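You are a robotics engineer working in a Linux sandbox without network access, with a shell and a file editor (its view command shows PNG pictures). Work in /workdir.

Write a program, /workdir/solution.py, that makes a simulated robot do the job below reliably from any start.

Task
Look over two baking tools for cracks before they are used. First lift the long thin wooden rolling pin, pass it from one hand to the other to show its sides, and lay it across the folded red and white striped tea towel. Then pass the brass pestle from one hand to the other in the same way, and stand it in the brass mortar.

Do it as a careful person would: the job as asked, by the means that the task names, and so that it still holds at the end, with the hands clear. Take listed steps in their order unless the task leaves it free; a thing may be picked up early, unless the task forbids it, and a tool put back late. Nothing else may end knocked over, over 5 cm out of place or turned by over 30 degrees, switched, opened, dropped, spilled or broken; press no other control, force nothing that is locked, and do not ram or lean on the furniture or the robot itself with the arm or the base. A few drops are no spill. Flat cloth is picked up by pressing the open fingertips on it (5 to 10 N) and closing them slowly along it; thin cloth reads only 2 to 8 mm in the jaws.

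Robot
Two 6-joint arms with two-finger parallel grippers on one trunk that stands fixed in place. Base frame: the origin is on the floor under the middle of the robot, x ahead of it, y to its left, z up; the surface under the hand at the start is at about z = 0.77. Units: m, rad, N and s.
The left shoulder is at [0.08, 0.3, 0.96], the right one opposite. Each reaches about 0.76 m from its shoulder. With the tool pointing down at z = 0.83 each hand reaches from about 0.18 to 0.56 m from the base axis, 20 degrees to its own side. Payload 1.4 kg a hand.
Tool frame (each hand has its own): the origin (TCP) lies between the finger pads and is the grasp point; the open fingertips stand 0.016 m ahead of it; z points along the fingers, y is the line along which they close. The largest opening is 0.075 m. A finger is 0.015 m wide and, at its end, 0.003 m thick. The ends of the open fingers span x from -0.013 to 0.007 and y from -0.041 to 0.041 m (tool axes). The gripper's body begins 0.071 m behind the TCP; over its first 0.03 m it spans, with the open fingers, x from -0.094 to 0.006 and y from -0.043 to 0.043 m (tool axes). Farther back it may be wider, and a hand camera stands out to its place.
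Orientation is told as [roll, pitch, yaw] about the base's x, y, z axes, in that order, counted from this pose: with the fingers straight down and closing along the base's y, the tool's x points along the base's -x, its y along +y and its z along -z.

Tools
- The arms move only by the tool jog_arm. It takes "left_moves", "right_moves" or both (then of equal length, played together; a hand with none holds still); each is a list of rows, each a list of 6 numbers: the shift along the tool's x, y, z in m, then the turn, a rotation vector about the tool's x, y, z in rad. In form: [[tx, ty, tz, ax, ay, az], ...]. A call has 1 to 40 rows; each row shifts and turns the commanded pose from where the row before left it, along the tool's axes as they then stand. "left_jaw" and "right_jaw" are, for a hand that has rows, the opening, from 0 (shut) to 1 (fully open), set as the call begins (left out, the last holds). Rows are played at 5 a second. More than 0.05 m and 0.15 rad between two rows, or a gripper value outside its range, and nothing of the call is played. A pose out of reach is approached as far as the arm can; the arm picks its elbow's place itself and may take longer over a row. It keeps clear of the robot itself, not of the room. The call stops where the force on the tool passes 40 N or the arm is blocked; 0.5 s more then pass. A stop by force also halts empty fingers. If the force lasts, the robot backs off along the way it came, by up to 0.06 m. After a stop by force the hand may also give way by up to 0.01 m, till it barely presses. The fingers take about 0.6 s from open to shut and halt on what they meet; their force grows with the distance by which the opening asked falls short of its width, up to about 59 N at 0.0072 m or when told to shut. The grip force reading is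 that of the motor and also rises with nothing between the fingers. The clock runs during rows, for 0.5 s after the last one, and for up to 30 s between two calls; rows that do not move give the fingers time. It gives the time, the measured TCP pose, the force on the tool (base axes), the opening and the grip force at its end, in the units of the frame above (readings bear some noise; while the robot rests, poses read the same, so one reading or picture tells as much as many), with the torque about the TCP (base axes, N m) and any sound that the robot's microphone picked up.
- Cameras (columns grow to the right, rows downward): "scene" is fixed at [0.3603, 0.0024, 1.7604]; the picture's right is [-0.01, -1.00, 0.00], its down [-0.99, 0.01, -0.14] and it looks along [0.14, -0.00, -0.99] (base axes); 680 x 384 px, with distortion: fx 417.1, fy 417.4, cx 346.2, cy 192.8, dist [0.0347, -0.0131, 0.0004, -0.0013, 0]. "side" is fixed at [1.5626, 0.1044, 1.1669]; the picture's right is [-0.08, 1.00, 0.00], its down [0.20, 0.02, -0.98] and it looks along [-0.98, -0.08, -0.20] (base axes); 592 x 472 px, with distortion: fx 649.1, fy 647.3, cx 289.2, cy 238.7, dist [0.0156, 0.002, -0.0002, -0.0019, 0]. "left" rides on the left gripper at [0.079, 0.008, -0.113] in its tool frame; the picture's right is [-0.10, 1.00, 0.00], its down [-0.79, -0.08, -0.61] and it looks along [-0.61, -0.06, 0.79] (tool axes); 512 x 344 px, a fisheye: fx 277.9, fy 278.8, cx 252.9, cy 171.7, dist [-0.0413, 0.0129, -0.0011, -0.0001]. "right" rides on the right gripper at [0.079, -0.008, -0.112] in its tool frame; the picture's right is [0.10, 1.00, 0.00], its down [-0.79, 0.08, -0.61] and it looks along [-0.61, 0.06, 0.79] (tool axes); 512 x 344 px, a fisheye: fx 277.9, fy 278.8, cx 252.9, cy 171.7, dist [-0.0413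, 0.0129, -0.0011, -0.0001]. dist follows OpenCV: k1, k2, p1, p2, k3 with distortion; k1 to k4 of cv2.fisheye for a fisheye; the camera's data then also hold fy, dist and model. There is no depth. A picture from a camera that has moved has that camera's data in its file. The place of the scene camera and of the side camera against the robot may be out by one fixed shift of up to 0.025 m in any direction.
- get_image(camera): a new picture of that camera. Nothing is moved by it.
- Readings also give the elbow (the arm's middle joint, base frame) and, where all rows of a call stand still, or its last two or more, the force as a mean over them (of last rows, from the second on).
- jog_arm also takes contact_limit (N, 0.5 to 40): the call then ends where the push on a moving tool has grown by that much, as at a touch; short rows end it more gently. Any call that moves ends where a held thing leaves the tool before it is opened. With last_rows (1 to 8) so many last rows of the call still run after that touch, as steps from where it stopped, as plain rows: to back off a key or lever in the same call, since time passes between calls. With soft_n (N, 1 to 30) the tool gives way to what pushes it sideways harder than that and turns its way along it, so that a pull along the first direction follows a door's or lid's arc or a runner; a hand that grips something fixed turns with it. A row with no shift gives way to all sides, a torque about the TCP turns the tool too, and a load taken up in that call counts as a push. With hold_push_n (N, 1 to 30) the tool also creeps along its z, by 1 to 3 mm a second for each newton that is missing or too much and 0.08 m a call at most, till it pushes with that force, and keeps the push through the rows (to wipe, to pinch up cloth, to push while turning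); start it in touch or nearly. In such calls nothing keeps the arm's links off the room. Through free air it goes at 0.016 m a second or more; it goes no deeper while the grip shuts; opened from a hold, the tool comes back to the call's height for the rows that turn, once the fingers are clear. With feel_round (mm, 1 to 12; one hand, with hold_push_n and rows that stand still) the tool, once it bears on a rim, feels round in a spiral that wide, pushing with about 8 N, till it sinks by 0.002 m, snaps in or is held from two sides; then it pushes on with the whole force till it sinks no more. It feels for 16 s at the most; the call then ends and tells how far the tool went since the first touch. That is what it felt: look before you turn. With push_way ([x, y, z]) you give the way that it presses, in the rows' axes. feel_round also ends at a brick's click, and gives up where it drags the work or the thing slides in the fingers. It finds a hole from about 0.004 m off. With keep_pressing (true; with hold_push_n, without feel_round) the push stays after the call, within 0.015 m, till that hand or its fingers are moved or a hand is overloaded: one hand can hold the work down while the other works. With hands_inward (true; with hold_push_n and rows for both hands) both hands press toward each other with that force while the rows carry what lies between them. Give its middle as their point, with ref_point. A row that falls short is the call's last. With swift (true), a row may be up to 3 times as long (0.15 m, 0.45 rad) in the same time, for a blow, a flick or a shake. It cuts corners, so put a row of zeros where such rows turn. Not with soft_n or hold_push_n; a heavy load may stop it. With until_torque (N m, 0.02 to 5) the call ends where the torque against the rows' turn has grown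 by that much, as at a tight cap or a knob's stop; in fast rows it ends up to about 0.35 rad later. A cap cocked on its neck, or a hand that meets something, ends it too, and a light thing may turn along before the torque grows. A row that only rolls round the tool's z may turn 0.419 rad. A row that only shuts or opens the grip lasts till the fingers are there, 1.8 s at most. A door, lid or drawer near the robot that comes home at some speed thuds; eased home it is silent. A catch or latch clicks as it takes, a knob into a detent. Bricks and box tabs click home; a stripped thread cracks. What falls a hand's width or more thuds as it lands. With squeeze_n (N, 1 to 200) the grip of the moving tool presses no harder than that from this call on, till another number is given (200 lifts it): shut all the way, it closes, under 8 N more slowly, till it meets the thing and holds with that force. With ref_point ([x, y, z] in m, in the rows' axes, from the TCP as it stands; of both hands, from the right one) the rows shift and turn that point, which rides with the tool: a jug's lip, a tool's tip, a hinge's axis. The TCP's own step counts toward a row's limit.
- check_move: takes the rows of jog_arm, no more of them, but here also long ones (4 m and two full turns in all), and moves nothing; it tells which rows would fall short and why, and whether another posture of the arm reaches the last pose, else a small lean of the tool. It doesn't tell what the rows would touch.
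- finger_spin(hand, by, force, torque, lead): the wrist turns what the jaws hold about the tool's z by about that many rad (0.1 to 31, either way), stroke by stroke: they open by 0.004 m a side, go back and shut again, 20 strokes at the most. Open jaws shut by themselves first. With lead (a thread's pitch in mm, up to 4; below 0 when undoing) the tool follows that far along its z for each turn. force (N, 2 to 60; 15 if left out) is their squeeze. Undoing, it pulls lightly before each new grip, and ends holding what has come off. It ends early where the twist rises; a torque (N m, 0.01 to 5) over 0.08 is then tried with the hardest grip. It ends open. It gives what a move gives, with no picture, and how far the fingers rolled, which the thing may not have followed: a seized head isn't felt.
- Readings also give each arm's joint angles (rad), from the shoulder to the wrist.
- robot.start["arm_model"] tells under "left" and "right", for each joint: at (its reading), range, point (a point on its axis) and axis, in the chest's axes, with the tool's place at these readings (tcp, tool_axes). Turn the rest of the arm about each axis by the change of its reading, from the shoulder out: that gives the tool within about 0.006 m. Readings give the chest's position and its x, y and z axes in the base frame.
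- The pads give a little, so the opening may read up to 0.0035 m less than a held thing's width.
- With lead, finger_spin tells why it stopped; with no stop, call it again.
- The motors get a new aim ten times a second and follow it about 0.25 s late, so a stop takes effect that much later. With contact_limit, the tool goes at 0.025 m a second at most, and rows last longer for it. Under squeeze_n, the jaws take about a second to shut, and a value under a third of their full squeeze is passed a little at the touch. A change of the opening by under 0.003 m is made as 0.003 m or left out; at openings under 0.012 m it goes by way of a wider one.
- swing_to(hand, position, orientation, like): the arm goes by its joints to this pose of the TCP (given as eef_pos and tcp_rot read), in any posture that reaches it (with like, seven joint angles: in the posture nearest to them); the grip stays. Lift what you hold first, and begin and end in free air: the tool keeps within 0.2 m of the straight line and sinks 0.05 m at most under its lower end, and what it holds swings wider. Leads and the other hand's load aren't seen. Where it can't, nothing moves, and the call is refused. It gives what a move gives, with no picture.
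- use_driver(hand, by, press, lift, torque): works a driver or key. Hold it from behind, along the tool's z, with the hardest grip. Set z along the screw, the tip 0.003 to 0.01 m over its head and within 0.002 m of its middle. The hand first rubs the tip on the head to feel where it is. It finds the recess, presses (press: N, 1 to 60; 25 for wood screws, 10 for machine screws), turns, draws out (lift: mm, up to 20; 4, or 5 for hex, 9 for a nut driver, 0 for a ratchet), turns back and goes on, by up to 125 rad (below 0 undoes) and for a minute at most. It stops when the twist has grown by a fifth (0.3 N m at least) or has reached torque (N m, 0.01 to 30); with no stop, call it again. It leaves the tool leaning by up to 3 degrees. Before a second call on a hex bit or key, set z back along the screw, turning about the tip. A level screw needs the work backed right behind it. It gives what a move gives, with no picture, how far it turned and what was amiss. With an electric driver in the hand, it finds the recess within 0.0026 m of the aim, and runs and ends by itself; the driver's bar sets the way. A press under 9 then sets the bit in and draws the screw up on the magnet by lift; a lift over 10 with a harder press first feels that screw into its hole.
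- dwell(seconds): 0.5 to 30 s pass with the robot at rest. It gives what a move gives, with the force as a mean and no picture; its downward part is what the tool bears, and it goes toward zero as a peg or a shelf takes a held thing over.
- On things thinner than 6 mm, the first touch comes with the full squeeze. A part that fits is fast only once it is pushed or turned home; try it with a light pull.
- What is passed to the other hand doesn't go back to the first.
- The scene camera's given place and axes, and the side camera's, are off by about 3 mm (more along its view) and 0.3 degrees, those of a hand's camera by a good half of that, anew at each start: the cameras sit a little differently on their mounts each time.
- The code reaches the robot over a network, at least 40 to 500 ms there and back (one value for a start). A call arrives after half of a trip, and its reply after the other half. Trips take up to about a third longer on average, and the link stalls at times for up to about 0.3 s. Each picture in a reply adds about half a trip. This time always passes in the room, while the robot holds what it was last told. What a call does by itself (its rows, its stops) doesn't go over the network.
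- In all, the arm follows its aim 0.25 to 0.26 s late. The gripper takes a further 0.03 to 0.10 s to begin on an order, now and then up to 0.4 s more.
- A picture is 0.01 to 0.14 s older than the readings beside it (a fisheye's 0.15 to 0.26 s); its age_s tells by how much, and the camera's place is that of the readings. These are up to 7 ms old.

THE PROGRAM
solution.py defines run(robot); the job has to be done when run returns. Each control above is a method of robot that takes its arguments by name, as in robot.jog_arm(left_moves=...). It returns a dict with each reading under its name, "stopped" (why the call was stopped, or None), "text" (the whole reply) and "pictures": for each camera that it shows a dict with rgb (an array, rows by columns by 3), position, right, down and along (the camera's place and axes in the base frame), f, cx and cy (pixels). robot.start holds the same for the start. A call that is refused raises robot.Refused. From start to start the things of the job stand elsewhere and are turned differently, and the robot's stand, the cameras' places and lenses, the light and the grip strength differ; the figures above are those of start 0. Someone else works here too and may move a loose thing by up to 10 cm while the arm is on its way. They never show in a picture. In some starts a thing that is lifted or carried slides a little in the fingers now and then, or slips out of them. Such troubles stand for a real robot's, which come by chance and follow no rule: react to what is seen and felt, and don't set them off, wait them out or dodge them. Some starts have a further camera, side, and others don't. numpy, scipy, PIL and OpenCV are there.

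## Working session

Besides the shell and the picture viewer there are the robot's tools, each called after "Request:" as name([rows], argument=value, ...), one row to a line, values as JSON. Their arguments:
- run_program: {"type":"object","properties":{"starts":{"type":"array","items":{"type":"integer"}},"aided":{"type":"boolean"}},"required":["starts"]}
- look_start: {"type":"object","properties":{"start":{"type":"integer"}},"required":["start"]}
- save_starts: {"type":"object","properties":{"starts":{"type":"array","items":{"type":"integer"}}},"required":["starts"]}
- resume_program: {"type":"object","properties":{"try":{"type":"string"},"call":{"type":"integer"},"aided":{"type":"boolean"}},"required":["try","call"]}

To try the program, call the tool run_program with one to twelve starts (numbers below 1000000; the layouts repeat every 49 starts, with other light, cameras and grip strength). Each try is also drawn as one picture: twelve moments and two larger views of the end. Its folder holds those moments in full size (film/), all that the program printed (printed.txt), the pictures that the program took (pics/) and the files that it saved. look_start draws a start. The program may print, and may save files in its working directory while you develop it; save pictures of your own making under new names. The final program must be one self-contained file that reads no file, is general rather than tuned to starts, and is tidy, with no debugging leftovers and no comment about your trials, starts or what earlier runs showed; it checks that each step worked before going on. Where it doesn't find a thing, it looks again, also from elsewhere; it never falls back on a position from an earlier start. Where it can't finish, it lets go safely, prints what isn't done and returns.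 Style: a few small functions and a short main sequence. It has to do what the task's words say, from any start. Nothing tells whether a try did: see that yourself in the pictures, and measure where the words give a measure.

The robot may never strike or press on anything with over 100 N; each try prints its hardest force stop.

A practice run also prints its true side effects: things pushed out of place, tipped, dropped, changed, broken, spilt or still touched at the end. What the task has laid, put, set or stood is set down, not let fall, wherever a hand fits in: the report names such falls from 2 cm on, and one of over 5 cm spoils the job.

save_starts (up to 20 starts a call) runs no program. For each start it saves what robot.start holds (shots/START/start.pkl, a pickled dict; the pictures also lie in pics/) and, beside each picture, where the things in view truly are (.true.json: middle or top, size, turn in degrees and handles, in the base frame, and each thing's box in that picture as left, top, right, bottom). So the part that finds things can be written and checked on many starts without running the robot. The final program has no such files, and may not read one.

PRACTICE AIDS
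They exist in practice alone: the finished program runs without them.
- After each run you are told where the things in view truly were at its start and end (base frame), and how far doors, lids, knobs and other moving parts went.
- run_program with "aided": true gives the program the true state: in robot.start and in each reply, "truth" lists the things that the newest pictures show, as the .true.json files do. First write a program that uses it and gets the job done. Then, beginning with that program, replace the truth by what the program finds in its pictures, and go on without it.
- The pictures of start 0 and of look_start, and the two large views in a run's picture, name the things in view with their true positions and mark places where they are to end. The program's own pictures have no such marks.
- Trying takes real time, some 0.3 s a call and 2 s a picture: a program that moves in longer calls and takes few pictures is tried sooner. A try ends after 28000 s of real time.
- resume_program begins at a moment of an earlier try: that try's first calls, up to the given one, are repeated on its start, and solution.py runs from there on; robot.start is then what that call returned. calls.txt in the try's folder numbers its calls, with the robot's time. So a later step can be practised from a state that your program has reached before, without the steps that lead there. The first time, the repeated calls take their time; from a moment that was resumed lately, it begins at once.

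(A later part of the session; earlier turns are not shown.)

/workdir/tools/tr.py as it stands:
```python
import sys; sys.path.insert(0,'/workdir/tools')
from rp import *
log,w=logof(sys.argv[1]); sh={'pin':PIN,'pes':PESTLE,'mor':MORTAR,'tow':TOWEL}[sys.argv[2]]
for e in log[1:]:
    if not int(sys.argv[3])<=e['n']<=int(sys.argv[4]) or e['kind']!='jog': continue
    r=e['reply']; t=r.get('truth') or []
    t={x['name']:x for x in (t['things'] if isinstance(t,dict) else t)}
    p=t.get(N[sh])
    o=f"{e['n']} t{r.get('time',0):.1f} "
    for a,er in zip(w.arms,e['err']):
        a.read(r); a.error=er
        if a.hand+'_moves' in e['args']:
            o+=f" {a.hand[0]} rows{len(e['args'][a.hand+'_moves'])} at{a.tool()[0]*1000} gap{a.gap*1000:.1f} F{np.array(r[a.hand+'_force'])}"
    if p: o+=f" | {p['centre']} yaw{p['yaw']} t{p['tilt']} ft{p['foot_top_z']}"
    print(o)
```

Request:
run_program(starts=[1471,1485,1490,1483,1506,1474,1484,1476,1491,1494,1518,1495], aided=true)

```text
start 1471: the program ran to its end; ended at 212 s after 83 calls; force stops 0; side effects: none; picture: runs/019_start1471/film.png
truly, at the start (base frame, m): thin rolling pin middle [0.5, 0.03, 0.781], turned -132.0 degrees; folded tea towel middle [0.486, -0.233, 0.778], turned -36.0 degrees; brass pestle middle [0.7, 0.063, 0.784], turned 45.0 degrees; brass mortar middle [0.746, -0.152, 0.808], turned -153.0 degrees; side stand middle [4.015, 1.568, 0.36], turned -45.0 degrees; paste bowl middle [0.566, -0.495, 0.795], turned 45.0 degrees; sponge middle [0.269, -0.552, 0.786]; red pepper middle [0.403, -0.607, 0.789], turned 50.0 degrees; bean pot middle [0.721, -0.396, 0.8], turned 45.0 degrees; red pepper middle [0.437, -0.64, 0.789], turned 47.0 degrees; red pepper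 middle [0.349, -0.66, 0.789], turned 44.0 degrees; enamel tray middle [0.41, -0.668, 0.78], turned 45.0 degrees; red pepper middle [0.47, -0.675, 0.789], turned 47.0 degrees; red pepper middle [0.385, -0.693, 0.789], turned 44.0 degrees; tea spoon middle [0.735, -0.538, 0.772], turned 45.0 degrees; small steel bowl middle [0.82, -0.297, 0.79], turned 45.0 degrees
truly, at the end (base frame, m): thin rolling pin middle [0.484, -0.229, 0.797], turned 131.0 degrees; folded tea towel middle [0.487, -0.233, 0.778], turned -36.0 degrees; brass pestle middle [0.742, -0.152, 0.865], turned -49.0 degrees; brass mortar middle [0.746, -0.152, 0.808], turned -153.0 degrees; side stand middle [4.015, 1.568, 0.36], turned -45.0 degrees; sponge middle [0.269, -0.552, 0.786]; red pepper middle [0.403, -0.607, 0.789], turned 50.0 degrees; red pepper middle [0.349, -0.66, 0.789], turned 44.0 degrees; red pepper middle [0.437, -0.64, 0.789], turned 47.0 degrees; paste bowl middle [0.566, -0.495, 0.795], turned 45.0 degrees; enamel tray middle [0.41, -0.668, 0.78], turned 45.0 degrees; red pepper middle [0.385, -0.693, 0.789], turned 44.0 degrees; red pepper middle [0.47, -0.675, 0.789], turned 47.0 degrees; red pepper middle [0.419, -0.727, 0.789], turned 39.0 degrees
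calls 83 time 210.3 cpu 42

start 1485: the program ran to its end; ended at 219 s after 87 calls; force stops 1, the hardest at 40 N; side effects: none; picture: runs/019_start1485/film.png
truly, at the start (base frame, m): thin rolling pin middle [0.536, 0.03, 0.781], turned 45.0 degrees; folded tea towel middle [0.479, -0.263, 0.778], turned -165.0 degrees; brass pestle middle [0.701, 0.063, 0.784], turned 45.0 degrees; brass mortar middle [0.776, -0.041, 0.808], turned 45.0 degrees; side stand middle [4.015, 1.568, 0.36], turned -45.0 degrees; paste bowl middle [0.566, -0.495, 0.795], turned 45.0 degrees; sponge middle [0.269, -0.552, 0.786]; red pepper middle [0.403, -0.607, 0.789], turned 50.0 degrees; bean pot middle [0.721, -0.396, 0.8], turned 45.0 degrees; red pepper middle [0.437, -0.64, 0.789], turned 47.0 degrees; red pepper middle [0.349, -0.66, 0.789], turned 44.0 degrees; enamel tray middle [0.41, -0.668, 0.78], turned 45.0 degrees; red pepper middle [0.47, -0.675, 0.789], turned 47.0 degrees; red pepper middle [0.385, -0.693, 0.789], turned 44.0 degrees; tea spoon middle [0.735, -0.538, 0.772], turned 45.0 degrees; small steel bowl middle [0.82, -0.297, 0.79], turned 45.0 degrees
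truly, at the end (base frame, m): thin rolling pin middle [0.478, -0.257, 0.797], turned 93.0 degrees; folded tea towel middle [0.479, -0.263, 0.778], turned -165.0 degrees; brass pestle middle [0.779, -0.043, 0.865], turned -48.0 degrees; brass mortar middle [0.776, -0.041, 0.808], turned 45.0 degrees; side stand middle [4.015, 1.568, 0.36], turned -45.0 degrees; sponge middle [0.269, -0.552, 0.786]; red pepper middle [0.403, -0.607, 0.789], turned 50.0 degrees; red pepper middle [0.349, -0.66, 0.789], turned 44.0 degrees; red pepper middle [0.437, -0.64, 0.789], turned 47.0 degrees; paste bowl middle [0.566, -0.495, 0.795], turned 45.0 degrees; enamel tray middle [0.41, -0.668, 0.78], turned 45.0 degrees; red pepper middle [0.385, -0.693, 0.789], turned 44.0 degrees; red pepper middle [0.47, -0.675, 0.789], turned 47.0 degrees; red pepper middle [0.419, -0.727, 0.789], turned 39.0 degrees
[12] Trouble: stopped in row 3 (left hand): the force on the tool passed its limit at 40 N (the readings are from after the stop); the commanded pose is now the measured one
calls 87 time 217.8 cpu 49

start 1490: the program ran to its end; ended at 226 s after 84 calls; force stops 0; side effects: none; picture: runs/019_start1490/film.png
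truly, at the start (base frame, m): thin rolling pin middle [0.471, 0.093, 0.781], turned -141.0 degrees; folded tea towel middle [0.492, -0.228, 0.778], turned 149.0 degrees; brass pestle middle [0.7, 0.134, 0.784], turned 45.0 degrees; brass mortar middle [0.666, 0.016, 0.808], turned 62.0 degrees; side stand middle [4.015, 1.639, 0.36], turned -45.0 degrees; paste bowl middle [0.566, -0.424, 0.795], turned 45.0 degrees; sponge middle [0.269, -0.481, 0.786]; red pepper middle [0.403, -0.536, 0.789], turned 50.0 degrees; red pepper middle [0.437, -0.57, 0.789], turned 47.0 degrees; red pepper middle [0.349, -0.59, 0.789], turned 44.0 degrees; enamel tray middle [0.41, -0.597, 0.78], turned 45.0 degrees; red pepper middle [0.47, -0.604, 0.789], turned 47.0 degrees; red pepper middle [0.385, -0.622, 0.789], turned 44.0 degrees; bean pot middle [0.721, -0.325, 0.8], turned 45.0 degrees; red pepper middle [0.419, -0.656, 0.789], turned 39.0 degrees; tea spoon middle [0.735, -0.467, 0.772], turned 45.0 degrees
truly, at the end (base frame, m): thin rolling pin middle [0.487, -0.223, 0.797], turned -33.0 degrees; folded tea towel middle [0.492, -0.228, 0.778], turned 149.0 degrees; brass pestle middle [0.669, 0.015, 0.865], turned -32.0 degrees; brass mortar middle [0.666, 0.016, 0.808], turned 62.0 degrees; side stand middle [4.015, 1.639, 0.36], turned -45.0 degrees; sponge middle [0.269, -0.481, 0.786]; red pepper middle [0.403, -0.536, 0.789], turned 50.0 degrees; red pepper middle [0.349, -0.59, 0.789], turned 44.0 degrees; red pepper middle [0.437, -0.57, 0.789], turned 47.0 degrees; enamel tray middle [0.41, -0.597, 0.78], turned 45.0 degrees; red pepper middle [0.385, -0.622, 0.789], turned 44.0 degrees; paste bowl middle [0.566, -0.424, 0.795], turned 45.0 degrees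; red pepper middle [0.47, -0.604, 0.789], turned 47.0 degrees; red pepper middle [0.419, -0.656, 0.789], turned 39.0 degrees
calls 84 time 224.0 cpu 43

start 1483: the program ran to its end; ended at 214 s after 81 calls; force stops 0; side effects: none; picture: runs/019_start1483/film.png
truly, at the start (base frame, m): thin rolling pin middle [0.483, -0.142, 0.781], turned 123.0 degrees; folded tea towel middle [0.697, 0.017, 0.778], turned -96.0 degrees; brass pestle middle [0.432, 0.135, 0.784], turned 135.0 degrees; brass mortar middle [0.536, 0.21, 0.808], turned 135.0 degrees; tea glass middle [0.382, 0.382, 0.813], turned 135.0 degrees; garlic clove middle [0.521, 0.324, 0.777], turned -105.0 degrees; tea glass middle [0.304, 0.431, 0.813], turned 135.0 degrees; garlic clove middle [0.546, 0.3, 0.777], turned -125.0 degrees; garlic clove middle [0.571, 0.276, 0.777], turned -145.0 degrees; juice jug middle [0.53, 0.461, 0.815], turned -165.0 degrees; pomegranate half middle [0.438, 0.566, 0.792], turned 135.0 degrees; tea saucer middle [0.219, 0.516, 0.778], turned 169.0 degrees; ground coffee pot middle [0.693, 0.382, 0.795], turned -45.0 degrees; pomegranate half middle [0.368, 0.615, 0.792], turned 135.0 degrees; pomegranate half middle [0.509, 0.622, 0.792], turned 135.0 degrees; pomegranate half middle [0.435, 0.668, 0.792], turned 135.0 degrees
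truly, at the end (base frame, m): thin rolling pin middle [0.682, 0.021, 0.797], turned 178.0 degrees; folded tea towel middle [0.697, 0.017, 0.778], turned -96.0 degrees; brass pestle middle [0.532, 0.209, 0.865], turned 60.0 degrees; brass mortar middle [0.536, 0.21, 0.808], turned 135.0 degrees; tea glass middle [0.304, 0.431, 0.813], turned 135.0 degrees; tea glass middle [0.382, 0.382, 0.813], turned 135.0 degrees; tea saucer middle [0.219, 0.516, 0.778], turned 169.0 degrees; pomegranate half middle [0.438, 0.566, 0.792], turned 135.0 degrees; pomegranate half middle [0.368, 0.615, 0.792], turned 135.0 degrees; juice jug middle [0.53, 0.461, 0.815], turned -165.0 degrees; garlic clove middle [0.521, 0.324, 0.777], turned -105.0 degrees; garlic clove middle [0.546, 0.3, 0.777], turned -125.0 degrees; walnut middle [0.247, 0.686, 0.785], turned -150.0 degrees; pomegranate half middle [0.435, 0.668, 0.792], turned 135.0 degrees; pomegranate half middle [0.509, 0.622, 0.792], turned 135.0 degrees; garlic clove middle [0.571, 0.276, 0.777], turned -145.0 degrees
calls 81 time 212.1 cpu 41

start 1506: the program ran to its end; ended at 195 s after 80 calls; force stops 0; side effects: none; picture: runs/019_start1506/film.png
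truly, at the start (base frame, m): thin rolling pin middle [0.474, -0.106, 0.781], turned 135.0 degrees; folded tea towel middle [0.696, 0.054, 0.778], turned 48.0 degrees; brass pestle middle [0.432, 0.135, 0.784], turned 135.0 degrees; brass mortar middle [0.536, 0.21, 0.808], turned 135.0 degrees; tea glass middle [0.382, 0.382, 0.813], turned 135.0 degrees; garlic clove middle [0.521, 0.324, 0.777], turned -105.0 degrees; tea glass middle [0.304, 0.431, 0.813], turned 135.0 degrees; garlic clove middle [0.546, 0.3, 0.777], turned -125.0 degrees; garlic clove middle [0.571, 0.276, 0.777], turned -145.0 degrees; juice jug middle [0.53, 0.461, 0.815], turned -165.0 degrees; pomegranate half middle [0.438, 0.566, 0.792], turned 135.0 degrees; tea saucer middle [0.219, 0.516, 0.778], turned 169.0 degrees; ground coffee pot middle [0.693, 0.382, 0.795], turned -45.0 degrees; pomegranate half middle [0.368, 0.615, 0.792], turned 135.0 degrees; pomegranate half middle [0.509, 0.622, 0.792], turned 135.0 degrees; pomegranate half middle [0.435, 0.668, 0.792], turned 135.0 degrees
truly, at the end (base frame, m): thin rolling pin middle [0.682, 0.042, 0.797], turned 7.0 degrees; folded tea towel middle [0.696, 0.054, 0.778], turned 48.0 degrees; brass pestle middle [0.532, 0.209, 0.865], turned 56.0 degrees; brass mortar middle [0.536, 0.21, 0.808], turned 135.0 degrees; tea glass middle [0.304, 0.431, 0.813], turned 135.0 degrees; tea glass middle [0.382, 0.382, 0.813], turned 135.0 degrees; tea saucer middle [0.219, 0.516, 0.778], turned 169.0 degrees; pomegranate half middle [0.438, 0.566, 0.792], turned 135.0 degrees; pomegranate half middle [0.368, 0.615, 0.792], turned 135.0 degrees; juice jug middle [0.53, 0.461, 0.815], turned -165.0 degrees; garlic clove middle [0.521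, 0.324, 0.777], turned -105.0 degrees; garlic clove middle [0.546, 0.3, 0.777], turned -125.0 degrees; walnut middle [0.247, 0.686, 0.785], turned -150.0 degrees; pomegranate half middle [0.435, 0.668, 0.792], turned 135.0 degrees; pomegranate half middle [0.509, 0.622, 0.792], turned 135.0 degrees; garlic clove middle [0.571, 0.276, 0.777], turned -145.0 degrees
calls 80 time 193.6 cpu 44

start 1474: the program ran to its end; ended at 213 s after 87 calls; force stops 0; side effects: none; picture: runs/019_start1474/film.png
truly, at the start (base frame, m): thin rolling pin middle [0.48, 0.039, 0.781], turned -133.0 degrees; folded tea towel middle [0.66, -0.07, 0.778], turned -173.0 degrees; brass pestle middle [0.432, 0.135, 0.784], turned 135.0 degrees; brass mortar middle [0.536, 0.21, 0.808], turned 135.0 degrees; tea glass middle [0.382, 0.382, 0.813], turned 135.0 degrees; garlic clove middle [0.521, 0.324, 0.777], turned -105.0 degrees; tea glass middle [0.304, 0.431, 0.813], turned 135.0 degrees; garlic clove middle [0.546, 0.3, 0.777], turned -125.0 degrees; garlic clove middle [0.571, 0.276, 0.777], turned -145.0 degrees; juice jug middle [0.53, 0.461, 0.815], turned -165.0 degrees; pomegranate half middle [0.438, 0.566, 0.792], turned 135.0 degrees; tea saucer middle [0.219, 0.516, 0.778], turned 169.0 degrees; ground coffee pot middle [0.693, 0.382, 0.795], turned -45.0 degrees; pomegranate half middle [0.368, 0.615, 0.792], turned 135.0 degrees; pomegranate half middle [0.509, 0.622, 0.792], turned 135.0 degrees; pomegranate half middle [0.435, 0.668, 0.792], turned 135.0 degrees
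truly, at the end (base frame, m): thin rolling pin middle [0.656, -0.072, 0.797], turned -170.0 degrees; folded tea towel middle [0.66, -0.07, 0.778], turned -173.0 degrees; brass pestle middle [0.532, 0.208, 0.865], turned 61.0 degrees; brass mortar middle [0.536, 0.21, 0.808], turned 135.0 degrees; tea glass middle [0.304, 0.431, 0.813], turned 135.0 degrees; tea glass middle [0.382, 0.382, 0.813], turned 135.0 degrees; tea saucer middle [0.219, 0.516, 0.778], turned 169.0 degrees; pomegranate half middle [0.438, 0.566, 0.792], turned 135.0 degrees; pomegranate half middle [0.368, 0.615, 0.792], turned 135.0 degrees; juice jug middle [0.53, 0.461, 0.815], turned -165.0 degrees; garlic clove middle [0.521, 0.324, 0.777], turned -105.0 degrees; coffee cup middle [0.118, 0.591, 0.796], turned -165.0 degrees; garlic clove middle [0.546, 0.3, 0.777], turned -125.0 degrees; walnut middle [0.247, 0.686, 0.785], turned -150.0 degrees; pomegranate half middle [0.435, 0.668, 0.792], turned 135.0 degrees; garlic clove middle [0.571, 0.276, 0.777], turned -145.0 degrees
[10] Trouble: the rolling pin is no longer where it was
calls 87 time 212.4 cpu 58

start 1484: the program ran to its end; ended at 216 s after 90 calls; force stops 0; side effects: none; picture: runs/019_start1484/film.png
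truly, at the start (base frame, m): thin rolling pin middle [0.536, -0.13, 0.781], turned -26.0 degrees; folded tea towel middle [0.671, 0.026, 0.778], turned 34.0 degrees; brass pestle middle [0.432, 0.135, 0.784], turned 135.0 degrees; brass mortar middle [0.536, 0.21, 0.808], turned 135.0 degrees; tea glass middle [0.382, 0.382, 0.813], turned 135.0 degrees; garlic clove middle [0.521, 0.324, 0.777], turned -105.0 degrees; tea glass middle [0.304, 0.431, 0.813], turned 135.0 degrees; garlic clove middle [0.546, 0.3, 0.777], turned -125.0 degrees; garlic clove middle [0.571, 0.276, 0.777], turned -145.0 degrees; juice jug middle [0.53, 0.461, 0.815], turned -165.0 degrees; pomegranate half middle [0.438, 0.566, 0.792], turned 135.0 degrees; tea saucer middle [0.219, 0.516, 0.778], turned 169.0 degrees; ground coffee pot middle [0.693, 0.382, 0.795], turned -45.0 degrees; pomegranate half middle [0.368, 0.615, 0.792], turned 135.0 degrees; pomegranate half middle [0.509, 0.622, 0.792], turned 135.0 degrees; pomegranate half middle [0.435, 0.668, 0.792], turned 135.0 degrees
truly, at the end (base frame, m): thin rolling pin middle [0.645, 0.017, 0.797], turned -149.0 degrees; folded tea towel middle [0.671, 0.026, 0.778], turned 34.0 degrees; brass pestle middle [0.53, 0.209, 0.865], turned 57.0 degrees; brass mortar middle [0.536, 0.21, 0.808], turned 135.0 degrees; tea glass middle [0.304, 0.431, 0.813], turned 135.0 degrees; tea glass middle [0.382, 0.382, 0.813], turned 135.0 degrees; tea saucer middle [0.219, 0.516, 0.778], turned 169.0 degrees; pomegranate half middle [0.438, 0.566, 0.792], turned 135.0 degrees; pomegranate half middle [0.368, 0.615, 0.792], turned 135.0 degrees; juice jug middle [0.53, 0.461, 0.815], turned -165.0 degrees; garlic clove middle [0.521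, 0.324, 0.777], turned -105.0 degrees; coffee cup middle [0.118, 0.591, 0.796], turned -165.0 degrees; garlic clove middle [0.546, 0.3, 0.777], turned -125.0 degrees; walnut middle [0.247, 0.686, 0.785], turned -150.0 degrees; pomegranate half middle [0.435, 0.668, 0.792], turned 135.0 degrees; pomegranate half middle [0.509, 0.622, 0.792], turned 135.0 degrees
calls 90 time 214.7 cpu 46

start 1476: the program ran to its end; ended at 195 s after 83 calls; force stops 0; side effects: none; picture: runs/019_start1476/film.png
truly, at the start (base frame, m): thin rolling pin middle [0.538, -0.052, 0.781], turned 122.0 degrees; folded tea towel middle [0.467, -0.264, 0.778], turned -114.0 degrees; brass pestle middle [0.7, 0.063, 0.784], turned 45.0 degrees; brass mortar middle [0.776, -0.041, 0.808], turned 45.0 degrees; side stand middle [4.015, 1.568, 0.36], turned -45.0 degrees; paste bowl middle [0.566, -0.495, 0.795], turned 45.0 degrees; sponge middle [0.269, -0.552, 0.786]; red pepper middle [0.403, -0.607, 0.789], turned 50.0 degrees; bean pot middle [0.721, -0.396, 0.8], turned 45.0 degrees; red pepper middle [0.437, -0.64, 0.789], turned 47.0 degrees; red pepper middle [0.349, -0.66, 0.789], turned 44.0 degrees; enamel tray middle [0.41, -0.668, 0.78], turned 45.0 degrees; red pepper middle [0.47, -0.675, 0.789], turned 47.0 degrees; red pepper middle [0.385, -0.693, 0.789], turned 44.0 degrees; tea spoon middle [0.735, -0.538, 0.772], turned 45.0 degrees; small steel bowl middle [0.82, -0.297, 0.79], turned 45.0 degrees
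truly, at the end (base frame, m): thin rolling pin middle [0.466, -0.263, 0.797], turned -24.0 degrees; folded tea towel middle [0.467, -0.264, 0.778], turned -114.0 degrees; brass pestle middle [0.744, -0.047, 0.848], turned -32.0 degrees; brass mortar middle [0.776, -0.04, 0.808], turned 46.0 degrees; side stand middle [4.015, 1.568, 0.36], turned -45.0 degrees; sponge middle [0.269, -0.552, 0.786]; red pepper middle [0.403, -0.607, 0.789], turned 50.0 degrees; red pepper middle [0.349, -0.66, 0.789], turned 44.0 degrees; red pepper middle [0.437, -0.64, 0.789], turned 47.0 degrees; paste bowl middle [0.566, -0.495, 0.795], turned 45.0 degrees; enamel tray middle [0.41, -0.668, 0.78], turned 45.0 degrees; red pepper middle [0.385, -0.693, 0.789], turned 44.0 degrees; red pepper middle [0.47, -0.675, 0.789], turned 47.0 degrees; red pepper middle [0.419, -0.727, 0.789], turned 39.0 degrees
calls 83 time 194.3 cpu 39

start 1491: the program ran to its end; ended at 197 s after 82 calls; force stops 0; side effects: none; picture: runs/019_start1491/film.png
truly, at the start (base frame, m): thin rolling pin middle [0.458, 0.1, 0.781], turned 90.0 degrees; folded tea towel middle [0.625, -0.157, 0.778], turned 16.0 degrees; brass pestle middle [0.551, 0.24, 0.784], turned 90.0 degrees; brass mortar middle [0.712, 0.124, 0.808], turned 32.0 degrees; tea glass middle [0.69, 0.45, 0.813], turned 90.0 degrees; sponge middle [0.68, -0.5, 0.786]; garlic clove middle [0.748, 0.311, 0.777], turned -150.0 degrees; garlic clove middle [0.748, 0.276, 0.777], turned -170.0 degrees; tea glass middle [0.67, 0.54, 0.813], turned 90.0 degrees; garlic clove middle [0.749, 0.242, 0.777], turned 170.0 degrees
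truly, at the end (base frame, m): thin rolling pin middle [0.623, -0.154, 0.797], turned 15.0 degrees; folded tea towel middle [0.625, -0.157, 0.778], turned 16.0 degrees; brass pestle middle [0.706, 0.123, 0.865], turned -60.0 degrees; brass mortar middle [0.712, 0.124, 0.808], turned 32.0 degrees; side stand middle [1.83, 3.648, 0.36], turned 0.0 degrees; tea glass middle [0.69, 0.45, 0.813], turned 90.0 degrees; tea glass middle [0.67, 0.54, 0.813], turned 90.0 degrees; sponge middle [0.68, -0.5, 0.786]
calls 82 time 196.2 cpu 45

start 1494: the program ran to its end; ended at 200 s after 84 calls; force stops 0; side effects: none; picture: runs/019_start1494/film.png
truly, at the start (base frame, m): thin rolling pin middle [0.463, 0.046, 0.781], turned -130.0 degrees; folded tea towel middle [0.585, -0.302, 0.778], turned -45.0 degrees; brass pestle middle [0.665, 0.028, 0.784], turned 45.0 degrees; brass mortar middle [0.747, -0.187, 0.808], turned 89.0 degrees; side stand middle [3.98, 1.533, 0.36], turned -45.0 degrees; paste bowl middle [0.53, -0.53, 0.795], turned 45.0 degrees; bean pot middle [0.686, -0.431, 0.8], turned 45.0 degrees; sponge middle [0.233, -0.587, 0.786]; red pepper middle [0.368, -0.642, 0.789], turned 50.0 degrees; red pepper middle [0.402, -0.676, 0.789], turned 47.0 degrees; small steel bowl middle [0.785, -0.332, 0.79], turned 45.0 degrees; red pepper middle [0.314, -0.696, 0.789], turned 44.0 degrees; enamel tray middle [0.375, -0.703, 0.78], turned 45.0 degrees; tea spoon middle [0.7, -0.573, 0.772], turned 45.0 degrees; red pepper middle [0.435, -0.711, 0.789], turned 47.0 degrees; red pepper middle [0.349, -0.728, 0.789], turned 44.0 degrees
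truly, at the end (base frame, m): thin rolling pin middle [0.573, -0.288, 0.797], turned 105.0 degrees; folded tea towel middle [0.585, -0.302, 0.778], turned -46.0 degrees; brass pestle middle [0.749, -0.193, 0.865], turned -32.0 degrees; brass mortar middle [0.747, -0.187, 0.808], turned 89.0 degrees; side stand middle [3.98, 1.533, 0.36], turned -45.0 degrees; sponge middle [0.233, -0.587, 0.786]; red pepper middle [0.368, -0.642, 0.789], turned 50.0 degrees; paste bowl middle [0.53, -0.53, 0.795], turned 45.0 degrees; red pepper middle [0.402, -0.676, 0.789], turned 47.0 degrees; red pepper middle [0.314, -0.696, 0.789], turned 44.0 degrees; enamel tray middle [0.375, -0.703, 0.78], turned 45.0 degrees; red pepper middle [0.349, -0.728, 0.789], turned 44.0 degrees; red pepper middle [0.435, -0.711, 0.789], turned 47.0 degrees; red pepper middle [0.383, -0.762, 0.789], turned 39.0 degrees; bean pot middle [0.686, -0.431, 0.8], turned 45.0 degrees
truly, parts that move: press ram slides from 0 (shut) to 75 (open) mm: -0 at the start, -0 to -0 on the way, -0 at the end; coffee mill crank turns from 0 (shut) to 360 (open) degrees: -0 at the start, -0 to -0 on the way, -0 at the end
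calls 84 time 199.7 cpu 43

start 1518: the program ran to its end; ended at 309 s after 103 calls; force stops 0; side effects: none; picture: runs/019_start1518/film.png
truly, at the start (base frame, m): thin rolling pin middle [0.558, -0.081, 0.781], turned -36.0 degrees; folded tea towel middle [0.507, -0.317, 0.778], turned 143.0 degrees; brass pestle middle [0.665, 0.028, 0.784], turned 45.0 degrees; brass mortar middle [0.741, -0.076, 0.808], turned 45.0 degrees; side stand middle [3.98, 1.533, 0.36], turned -45.0 degrees; paste bowl middle [0.53, -0.53, 0.795], turned 45.0 degrees; bean pot middle [0.686, -0.431, 0.8], turned 45.0 degrees; sponge middle [0.233, -0.587, 0.786]; red pepper middle [0.368, -0.642, 0.789], turned 50.0 degrees; red pepper middle [0.402, -0.676, 0.789], turned 47.0 degrees; small steel bowl middle [0.785, -0.332, 0.79], turned 45.0 degrees; enamel tray middle [0.375, -0.703, 0.78], turned 45.0 degrees; tea spoon middle [0.7, -0.573, 0.772], turned 45.0 degrees; red pepper middle [0.435, -0.711, 0.789], turned 47.0 degrees
truly, at the end (base frame, m): thin rolling pin middle [0.558, -0.081, 0.781], turned -36.0 degrees; folded tea towel middle [0.507, -0.317, 0.778], turned 143.0 degrees; brass pestle middle [0.665, 0.028, 0.784], turned 45.0 degrees; brass mortar middle [0.741, -0.076, 0.808], turned 45.0 degrees; side stand middle [3.98, 1.533, 0.36], turned -45.0 degrees; sponge middle [0.233, -0.587, 0.786]; red pepper middle [0.368, -0.642, 0.789], turned 50.0 degrees; paste bowl middle [0.53, -0.53, 0.795], turned 45.0 degrees; red pepper middle [0.402, -0.676, 0.789], turned 47.0 degrees; red pepper middle [0.314, -0.696, 0.789], turned 44.0 degrees; enamel tray middle [0.375, -0.703, 0.78], turned 45.0 degrees; red pepper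 middle [0.349, -0.728, 0.789], turned 44.0 degrees; red pepper middle [0.435, -0.711, 0.789], turned 47.0 degrees; red pepper middle [0.383, -0.762, 0.789], turned 39.0 degrees; bean pot middle [0.686, -0.431, 0.8], turned 45.0 degrees
[10] Trouble: the rolling pin is no longer where it was
[18] Trouble: the rolling pin is no longer where it was
[26] Trouble: the rolling pin is no longer where it was
[34] Trouble: the rolling pin is no longer where it was
[42] Trouble: the rolling pin is no longer where it was
[50] Trouble: the rolling pin is no longer where it was
[58] Trouble: the rolling pin is no longer where it was
[66] Trouble: the rolling pin is no longer where it was
[74] Trouble: the rolling pin is no longer where it was
[82] Trouble: the rolling pin is no longer where it was
[90] Trouble: the rolling pin is no longer where it was
[98] Trouble: the rolling pin is no longer where it was
[103] Not done: the rolling pin has not been passed over and put in its place.
[103] Not done: the pestle has not been passed over and put in its place.
calls 103 time 307.9 cpu 161

start 1495: the program ran to its end; ended at 214 s after 92 calls; force stops 0; side effects: none; picture: runs/019_start1495/film.png
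truly, at the start (base frame, m): thin rolling pin middle [0.479, 0.086, 0.781], turned -134.0 degrees; folded tea towel middle [0.47, -0.238, 0.778], turned -178.0 degrees; brass pestle middle [0.63, 0.063, 0.784], turned 45.0 degrees; brass mortar middle [0.571, -0.046, 0.808], turned -6.0 degrees; side stand middle [3.944, 1.568, 0.36], turned -45.0 degrees; paste bowl middle [0.495, -0.495, 0.795], turned 45.0 degrees; bean pot middle [0.651, -0.396, 0.8], turned 45.0 degrees; red pepper middle [0.332, -0.607, 0.789], turned 50.0 degrees; sponge middle [0.198, -0.552, 0.786]; red pepper middle [0.367, -0.64, 0.789], turned 47.0 degrees; small steel bowl middle [0.75, -0.297, 0.79], turned 45.0 degrees; tea spoon middle [0.665, -0.538, 0.772], turned 45.0 degrees; red pepper middle [0.4, -0.675, 0.789], turned 47.0 degrees; enamel tray middle [0.339, -0.668, 0.78], turned 45.0 degrees; red pepper middle [0.279, -0.66, 0.789], turned 44.0 degrees; red pepper middle [0.314, -0.693, 0.789], turned 44.0 degrees
truly, at the end (base frame, m): thin rolling pin middle [0.466, -0.237, 0.797], turned -177.0 degrees; folded tea towel middle [0.47, -0.238, 0.778], turned -178.0 degrees; brass pestle middle [0.575, -0.049, 0.865], turned -42.0 degrees; brass mortar middle [0.571, -0.046, 0.808], turned -6.0 degrees; side stand middle [3.944, 1.568, 0.36], turned -45.0 degrees; sponge middle [0.198, -0.552, 0.786]; red pepper middle [0.332, -0.607, 0.789], turned 50.0 degrees; paste bowl middle [0.495, -0.495, 0.795], turned 45.0 degrees; red pepper middle [0.367, -0.64, 0.789], turned 47.0 degrees; red pepper middle [0.279, -0.66, 0.789], turned 44.0 degrees; enamel tray middle [0.339, -0.668, 0.78], turned 45.0 degrees; red pepper middle [0.4, -0.675, 0.789], turned 47.0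 degrees; red pepper middle [0.314, -0.693, 0.789], turned 44.0 degrees; red pepper middle [0.348, -0.727, 0.789], turned 39.0 degrees; bean pot middle [0.651, -0.396, 0.8], turned 45.0 degrees; tea spoon middle [0.665, -0.538, 0.772], turned 45.0 degrees
truly, parts that move: coffee mill crank turns from 0 (shut) to 360 (open) degrees: -0 at the start, -0 to -0 on the way, -0 at the end
[14] Trouble: the rolling pin slipped out of the left hand
calls 92 time 213.6 cpu 52
```

```bash
cd /workdir; export OMP_NUM_THREADS=1; grep -v "plan_route" runs/019_start1518/dev.txt | cut -c1-220 | head -50; echo; grep -v "plan_route" runs/019_start1485/dev.txt | cut -c1-220 | head -40; python tools/tr.py 019_start1485 pin 5 25 | cut -c1-200
```

```text
[  0   0.0] register [  5.3 -44.5   1.7][-0.4  0.2 -0.7]
[  0   0.0] register [ 3.4 25.3  2.4][ 2.1  3.1 -1. ]
[  1   3.3] slide left miss[0.6 0.6 2.4][-0.  -0.1  0.1] F[-2.9  0.5 -2.8]
[  3   9.1] slide right miss[ 1.   0.5 -0.1][ 0.  -0.  -0.1] F[-0.4 -0.1 -2.6]
[  5  12.2] register [-0.6 -2.   6.6][ 0.6  0.3 -0.5]
[  6  12.2] register [-2.6  4.1 -4.3][0.4 0.1 0. ]
[  7  12.2] fit pes m-0.98
[  7  12.2] fit pes m0.40
[  7  12.2] fit pes m0.47
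[  7  12.2] fit pes m0.41
[  7  12.2] fit pes m0.10
[  7  12.2] fit pes m-1.58
[  7  12.2] fit pes m-1.66
[  7  12.2] find mor[742 -51 809] err[0.  0.  0.6] tilt0 | tea[ 513 -293  778]h55 s0.0 err[ 4.3 -0.2  0.5] tilt0 | rol[556 -54 781]h145 s0.0 err[-2.9  1.9  0.2] tilt0 | pes[667  52 784]h-52 s-0.1 err[ 0.8 -0.8 -0.3] tilt
[  7  12.2] plan_take left 4.2
[  7  12.2] plan_goal right 14.7 st113 ln6.1 w1 off[0. 0. 0.]
[  7  12.2] plan_take right 4.2
[  7  12.2] plan_goal left 28.5 st140 ln19.3 w-1 off[-0.  0.  0.]
[  7  12.2] plan_take left 4.2
[  9  26.8] register [ 8.2  2.5 -2.9][ 1.1 -0.5  1.4]
[ 10  26.8] fit rol m-0.39
[ 10  26.8] fit rol m-0.40
[ 10  26.8] fit rol m-0.25
[ 10  26.8] find rol[556 -54 781]h145 s0.0 err[-2.9  1.9  0.2] tilt0
[ 10  26.8] Trouble: the rolling pin is no longer where it was
[ 13  38.3] register [-0.1 -4.4  1.7][-0.2 -0.4 -0.4]
[ 14  38.3] register [-0.5 -0.5 -0. ][ 0.1 -0.  -0. ]
[ 15  38.3] fit rol m0.80
[ 15  38.3] fit rol m0.80
[ 15  38.3] fit pes m0.59
[ 15  38.3] fit pes m-0.68
[ 15  38.3] fit pes m0.48
[ 15  38.3] fit pes m0.57
[ 15  38.3] fit pes m0.52
[ 15  38.3] fit pes m0.25
[ 15  38.3] fit pes m-1.53
[ 15  38.3] fit pes m-1.59
[ 15  38.3] find mor[742 -51 809] err[-0.  -0.1  0.5] tilt0 | tea[ 513 -293  778]h55 s0.0 err[ 4.3 -0.2  0.5] tilt0 | rol[556 -54 781]h145 s0.0 err[-2.9  1.9  0.3] tilt0 | pes[667  52 784]h-52 s-0.1 err[ 0.9 -0.8 -0.5] t
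[ 15  38.3] plan_take left 4.1
[ 15  38.3] plan_goal right 15.0 st111 ln8.9 w1 off[0. 0. 0.]
[ 15  38.3] plan_take right 4.2
[ 15  38.3] plan_goal left 27.9 st134 ln19.8 w-1 off[ 0.  0. -0.]
[ 15  38.3] plan_take left 4.1
[ 17  52.3] register [-0.1  0.6 -1.7][ 0.5 -0.3  0.8]
[ 18  52.3] fit rol m-0.47
[ 18  52.3] fit rol m-0.51
[ 18  52.3] fit rol m-0.21
[ 18  52.3] find rol[556 -54 781]h145 s0.0 err[-2.9  1.9  0.3] tilt0
[ 18  52.3] Trouble: the rolling pin is no longer where it was
[ 21  63.4] register [ 3.2 -0.8  2.3][-0.3 -0.1 -0.8]

[  0   0.0] register [-9.1 25.  -2.8][ 0.4  3.2 -1.4]
[  0   0.0] register [-7.8 21.2  2.9][-0.  -0.7  1.6]
[  1   3.0] slide left miss[ 1.   0.3 -1.2][ 0.  -0.1 -0.1] F[ 0.2  0.6 -2. ]
[  3   8.9] slide right miss[-0.2  0.6 -0.2][-0.1  0.1  0.1] F[-4.7 -1.8 -4.3]
[  5  12.0] register none
[  6  12.0] register [-2.1  0.8  0.3][-0.2 -0.3 -0.1]
[  7  12.0] fit pes m-0.70
[  7  12.0] find mor[769 -18 809] err[0.  0.  0.6] tilt0 | tea[ 473 -238  778]h15 s0.0 err[0.9 2.  0.5] tilt0 | rol[529  52 781]h45 s0.0 err[ 0.  -1.6 -0.1] tilt9 | pes[695  84 784]h-52 s-0.0 err[ 1.4 -2.8 -0.2] tilt91
[  7  12.0] plan_take left 4.4
[  7  12.0] plan_goal right 14.4 st114 ln6.0 w1 off[-0.  0.  0.]
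[  7  12.0] plan_take right 4.1
[  7  12.0] plan_goal left 25.4 st130 ln18.0 w-1 off[0. 0. 0.]
[  7  12.0] plan_take left 4.4
[  9  23.9] register [-3.3  5.5  0.6][1.1 0.3 0.3]
[ 10  23.9] find rol[529  52 781]h45 s0.0 err[ 0.1 -1.8  0.1] tilt9
[ 10  23.9] check_place 0.3 rol[529  52 781]h45 s0.0 err[ 0.1 -1.8  0.1] tilt9
[ 10  23.9] plan_take left 3.2
[ 10  23.9] slide left miss[-0.7  4.9  3.6][ 0.3  0.6 -0.2] F[-7.3  5.1 -1. ]
[ 12  30.2] !!  None
[ 12  30.2] Trouble: stopped in row 3 (left hand): the force on the tool passed its limit at 40 N (the readings are from after the stop); the commanded pose is now the measured one
[ 13  32.7] slide left miss[-0.1  1.9 -4.4][0.4 0.8 0. ] F[-0.3  0.3 -1.3]
[ 16  39.6] register [17.2  7.8  1.2][-1.1  0.5 -2.4]
[ 17  39.6] register [-0.4 -0.9  0.4][ 0.  -0.1 -0.2]
[ 18  39.6] fit pes m-0.89
[ 18  39.6] find mor[769 -18 809] err[-0.1 -0.5  0.6] tilt0 | tea[ 473 -238  778]h15 s0.0 err[0.9 2.  0.5] tilt0 | rol[529  52 781]h45 s0.0 err[-0.  -1.5  0.2] tilt9 | pes[695  84 783]h-52 s-0.0 err[ 1.5 -2.8 -0.6] tilt9
[ 18  39.6] plan_take left 4.4
[ 18  39.6] plan_goal right 14.5 st112 ln4.8 w1 off[0. 0. 0.]
[ 18  39.6] plan_take right 4.1
[ 18  39.6] plan_goal left 25.4 st135 ln17.3 w-1 off[0. 0. 0.]
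[ 18  39.6] plan_take left 4.4
[ 20  51.5] register [-0.6  2.2 -0.3][ 0.6 -0.4  0.7]
[ 21  51.5] find rol[529  52 781]h45 s0.0 err[ 0.1 -1.8  0.4] tilt9
[ 21  51.5] check_place 0.3 rol[529  52 781]h45 s0.0 err[ 0.1 -1.8  0.4] tilt9
[ 21  51.5] plan_take left 3.2
[ 21  51.5] slide left miss[-1.2  4.2  1.7][-0.4  0.8  0.6] F[-2.   2.1  0.3]
[ 22  57.4] slide left miss[0.3 1.5 1.5][-0.2 -0.   0.1] F[-3.7  2.8  0.1]
[ 23  59.4] clasp left gap20.8 st-3 ln20.1 w1 off[2.7 0.  7.5] rol[529  52 782]h45 s0.0 err[-0.7 -1.   0.8] tilt9
[ 24  63.0] slide left miss[-0.5  3.1 -4.1][ 0.4  0.8 -0.1] F[-0.7  1.1 -3.3]
[ 24  63.0] plan_goal right 14.5 st112 ln4.8 w1 off[0. 0. 0.]
[ 27  71.5] register [ 2.5 -0.  -4.5][ 0.7 -0.  -0. ]
8 t23.9  l rows23 at[496.2  39.8 876.2] gap49.9 F[-7.3  5.1 -1. ] | [0.536, 0.03, 0.781] yaw45.0 t9 ft[0.768, 0.793]
11 t29.1  l rows9 at[530.2  46.1 793.5] gap49.9 F[-8.1  4.5  0.1] | [0.536, 0.03, 0.781] yaw45.0 t9 ft[0.768, 0.793]
12 t30.2  l rows5 at[529.   44.9 788.1] gap49.9 F[10.4 -6.5 -0.9] | [0.536, 0.03, 0.781] yaw45.0 t9 ft[0.768, 0.793]
13 t32.7  l rows8 at[509.1  45.5 850.9] gap49.9 F[-0.3  0.3 -1.3] | [0.536, 0.03, 0.781] yaw45.0 t9 ft[0.768, 0.793]
14 t37.9  l rows23 at[287.  422.1 964.9] gap75.0 F[2.5 0.5 1.8] | [0.536, 0.03, 0.781] yaw45.0 t9 ft[0.768, 0.793]
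15 t39.6  r rows5 at[ 290.8 -379.8  971.6] gap75.0 F[-1.2  0.5 -1.9] | [0.536, 0.03, 0.781] yaw45.0 t9 ft[0.768, 0.793]
19 t51.5  l rows23 at[494.3  43.2 875.9] gap49.9 F[-2.   2.1  0.3] | [0.536, 0.03, 0.781] yaw45.0 t9 ft[0.768, 0.793]
22 t57.4  l rows10 at[525.7  50.2 791. ] gap49.9 F[-3.7  2.8  0.1] | [0.536, 0.03, 0.781] yaw45.0 t9 ft[0.768, 0.793]
23 t59.4  l rows5 at[526.6  49.6 789.8] gap20.8 F[-0.1 -1.2  2.1] | [0.537, 0.029, 0.781] yaw45.0 t9 ft[0.768, 0.793]
24 t63.0  l rows13 at[496.5  58.8 891.5] gap20.8 F[-0.7  1.1 -3.3] | [0.507, 0.04, 0.88] yaw45.0 t8 ft[0.866, 0.893]
25 t67.8  l rows15 at[ 441.2 -102.5  899.5] gap20.8 F[ 5.8 -7.   0.4] | [0.456, -0.125, 0.886] yaw-4.0 t16 ft[0.847, 0.925]
```

```bash
cd /workdir; export OMP_NUM_THREADS=1; grep -v "plan_route\|register" runs/019_start1476/dev.txt | cut -c1-220 | tail -24; python tools/tr.py 019_start1476 pes 66 85 | cut -c1-200; cat tools/ev.py; python tools/tr.py 019_start1474 pin 1 12 | cut -c1-200
```

```text
[ 58 139.2] slide right miss[-0.1 -1.1 -0.4][-0.3 -0.  -0.2] F[-4.1 -1.   0.9]
[ 59 141.4] slide right miss[0.4 1.1 1.5][-0.  -0.1  0.3] F[-4.6 -0.7  0.5]
[ 60 143.2] clasp right gap19.0 st35 ln2.9 w1 off[0.  0.  0.2] pes[ 505 -128  894]h-54 s-1.4 err[2.  1.6 1.7] tilt92
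[ 62 147.7] slide left miss[ 1.4 -0.4 -3.5][0.2 0.2 0.1] F[ 1.6 -1.9 -1.9]
[ 63 152.3] plan_goal right 7.7 st35 ln2.9 w1 off[0.  0.  0.2]
[ 68 163.8] fit pes m0.72
[ 68 163.8] fit pes m0.78
[ 68 163.8] check_grip right gap19.0 st36 ln-0.2 w1 off[ -0.    4.  -13.6] pes[740 -33 967]h-147 s85.6 err[-0.4 -0.   5. ] tilt4
[ 68 163.8] find mor[767 -30 808] err[ 0.8 -0.7  0.2] tilt0
[ 68 163.8] check_place 0.6 mor[767 -30 808] err[ 0.8 -0.7  0.2] tilt0
[ 68 163.8] plan_goal right 26.0 st36 ln-0.2 w1 off[ -0.    4.  -13.6]
[ 70 168.7] slide right miss[-0.2 -0.9 -0.4][ 0.  -0.3  0.1] F[-3.6 -1.2 -0.7]
[ 73 174.6] slide right miss[0.7 0.1 0.7][ 0.  -0.1 -0. ] F[-1.4 -0.4 -1.8]
[ 74 178.4] touch_down miss[ 0.5  0.1 -1.5] F[-3.5 -1.2  1.9] right gap19.0 st36 ln-0.2 w1 off[ -0.    4.  -13.6] pes[749 -37 866]h-160 s83.4 err[1.3 2.1 0.9] tilt7
[ 76 178.4] find mor[766 -29 808] err[ 0.  -0.1  0.5] tilt0
[ 76 178.4] check_place 1.0 mor[766 -29 808] err[ 0.  -0.1  0.5] tilt0
[ 78 185.6] slide right miss[ -3.8  -3.8 -20.8][-0.7  2.5  0.1] F[-2.4 -1.5 -1.7]
[ 83 194.3] fit pes m-0.53
[ 83 194.3] fit pes m0.28
[ 83 194.3] fit pes m-0.23
[ 83 194.3] fit pes m-0.21
[ 83 194.3] fit pes m-0.27
[ 83 194.3] fit pes m-0.25
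[ 83 194.3] find mor[766 -29 809] err[-0.6 -1.2  0.7] tilt0 | tea[ 458 -248  778]h65 s0.0 err[0.2 4.5 0.5] tilt0 | rol[ 456 -250  797]h155 s-0.0 err[-0.6  1.2  0.1] tilt117 | pes[725 -38 853]h-171 s52.4 err[-9.7 -3.1  4.
69 t167.1  r rows6 at[ 753.5  -39.1 1003.7] gap19.0 F[-5.1 -1.7 -0.6] | [0.754, -0.049, 0.963] yaw-48.0 t6 ft[0.88, 1.046]
70 t168.7  r rows5 at[754.7 -41.1 993.9] gap19.0 F[-3.6 -1.2 -0.7] | [0.756, -0.051, 0.953] yaw-48.0 t7 ft[0.87, 1.036]
71 t171.4  r rows10 at[760.5 -37.5 929. ] gap19.0 F[-1.7 -0.6 -0.9] | [0.757, -0.052, 0.891] yaw-49.0 t8 ft[0.808, 0.974]
72 t173.0  r rows5 at[758.6 -38.1 914.5] gap19.0 F[-8.3 -4.4 -0.3] | [0.755, -0.052, 0.876] yaw-49.0 t7 ft[0.793, 0.959]
73 t174.6  r rows5 at[759.1 -38.1 910.1] gap19.0 F[-1.4 -0.4 -1.8] | [0.756, -0.052, 0.872] yaw-49.0 t7 ft[0.789, 0.955]
74 t178.4  r rows16 at[758.8 -38.1 902.9] gap19.0 F[-3.5 -1.2  1.9] | [0.757, -0.051, 0.865] yaw-48.0 t7 ft[0.782, 0.948]
77 t181.3  r rows5 at[758.5 -38.2 900.4] gap50.1 F[-5.  -1.3  1.5] | [0.744, -0.046, 0.848] yaw-33.0 t46 ft[0.775, 0.92]
78 t185.6  r rows18 at[678.8 -61.4 923.8] gap50.1 F[-2.4 -1.5 -1.7] | [0.744, -0.047, 0.848] yaw-32.0 t45 ft[0.775, 0.921]
79 t189.6  l rows17 at[288.4 408.2 965. ] gap74.7 F[3.  1.7 0.1] | [0.744, -0.047, 0.848] yaw-32.0 t45 ft[0.775, 0.921]
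80 t194.3  r rows20 at[ 285.9 -397.2  976.3] gap75.0 F[ 3.4 -0.6  1.9] | [0.744, -0.047, 0.848] yaw-32.0 t45 ft[0.775, 0.921]
# ev.py shape run:n1,n2,n3 ... : pictures with their evidence, the prior (red) and the fit (green)
import sys; sys.path.insert(0,'/workdir/tools')
from rp import *
import sol
fits=[]; _fit=sol.fit
def fit(*a):
    r=_fit(*a); fits.append(r); return r
sol.fit=fit
sh={'pin':PIN,'pes':PESTLE,'mor':MORTAR,'tow':TOWEL}[sys.argv[1]]; rows=[]
for g in sys.argv[2:]:
    run,last=g.split(':'); ns=[l for l in looks(run) if l[-1]==int(last)][0]
    w,views,truth=replay(run,ns); h=w.holder(); P=w.table.poses; fits.clear()
    if h and h.load[0] is sh: prior=carried(h.load[1],h.tool()); find_held(*h.load,h.tool(),[v for v in views if v.anchored],P); best=fits[-1]
    else:
        prior=P.pop(sh,None); locate(sh,[v for v in views if v.anchored],P,prior); best=max(fits,key=lambda f:f[1])
    print(g,[round(f[1],2) for f in fits],best[0][0]*1000,truth[N[sh]]['centre']); row=[]
    for v in views:
        t=best[0][0]; ev=clues(v,sh,t,P)
        a=v.rgb[...,::-1].copy(); b=cv2.cvtColor(((ev+1)*127).astype(np.uint8),cv2.COLOR_GRAY2BGR)
        for pose,col in ((prior,(0,0,255)),(best[0],(0,255,0))):
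            if pose is None: continue
            m=(depth_inside(sh,*pose,v.place,v.sight.reshape(-1,3)@v.axes.T)>0).reshape(a.shape[:2]).astype(np.uint8)
            b[m>cv2.erode(m,np.ones((3,3)))]=col
        c=v.project(t); W,H=(384,258) if v.fisheye else (192,129)
        x=int(np.clip(c[0]-W/2,0,a.shape[1]-W)); y=int(np.clip(c[1]-H/2,0,a.shape[0]-H))
        a,b=[cv2.resize(i[y:y+H,x:x+W],(384,258),interpolation=cv2.INTER_CUBIC) for i in (a,b)]
        cv2.putText(a,g[4:],(4,16),0,0.6,(0,255,0),2); row.append(np.vstack([a,b]))
    rows.append(row+[0*row[0]]*(3-len(row)))
save('out',rows,1 if len(rows)<3 else 0.85)
1 t3.3  l rows9 at[391.7 289.5 955.9] gap75.0 F[ 0.7  0.1 -1.4] | [0.48, 0.039, 0.781] yaw-133.0 t0 ft[0.77, 0.792]
2 t6.3  l rows12 at[295.9 384.8 969.5] gap75.0 F[2.9 0.7 0.8] | [0.48, 0.039, 0.781] yaw-133.0 t0 ft[0.77, 0.792]
3 t8.9  r rows9 at[ 396.2 -300.5  952.7] gap75.0 F[-1.5  0.2 -2. ] | [0.48, 0.039, 0.781] yaw-133.0 t0 ft[0.77, 0.792]
4 t11.9  r rows12 at[ 298.7 -401.1  969.1] gap75.0 F[ 3.1 -0.7  1.1] | [0.48, 0.039, 0.781] yaw-133.0 t0 ft[0.77, 0.792]
8 t23.9  r rows16 at[ 323.  -390.2  878. ] gap50.0 F[-3.7  0.8  0.4] | [0.48, 0.039, 0.781] yaw-133.0 t0 ft[0.77, 0.792]
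11 t27.8  l rows5 at[294.5 383.4 968.2] gap75.0 F[-0.9 -0.9 -1.3] | [0.48, 0.039, 0.781] yaw-133.0 t0 ft[0.77, 0.792]
12 t31.6  r rows16 at[ 268.8 -405.6  974.2] gap75.0 F[ 3.1 -0.9  1.9] | [0.48, 0.039, 0.781] yaw-133.0 t0 ft[0.77, 0.792]
```

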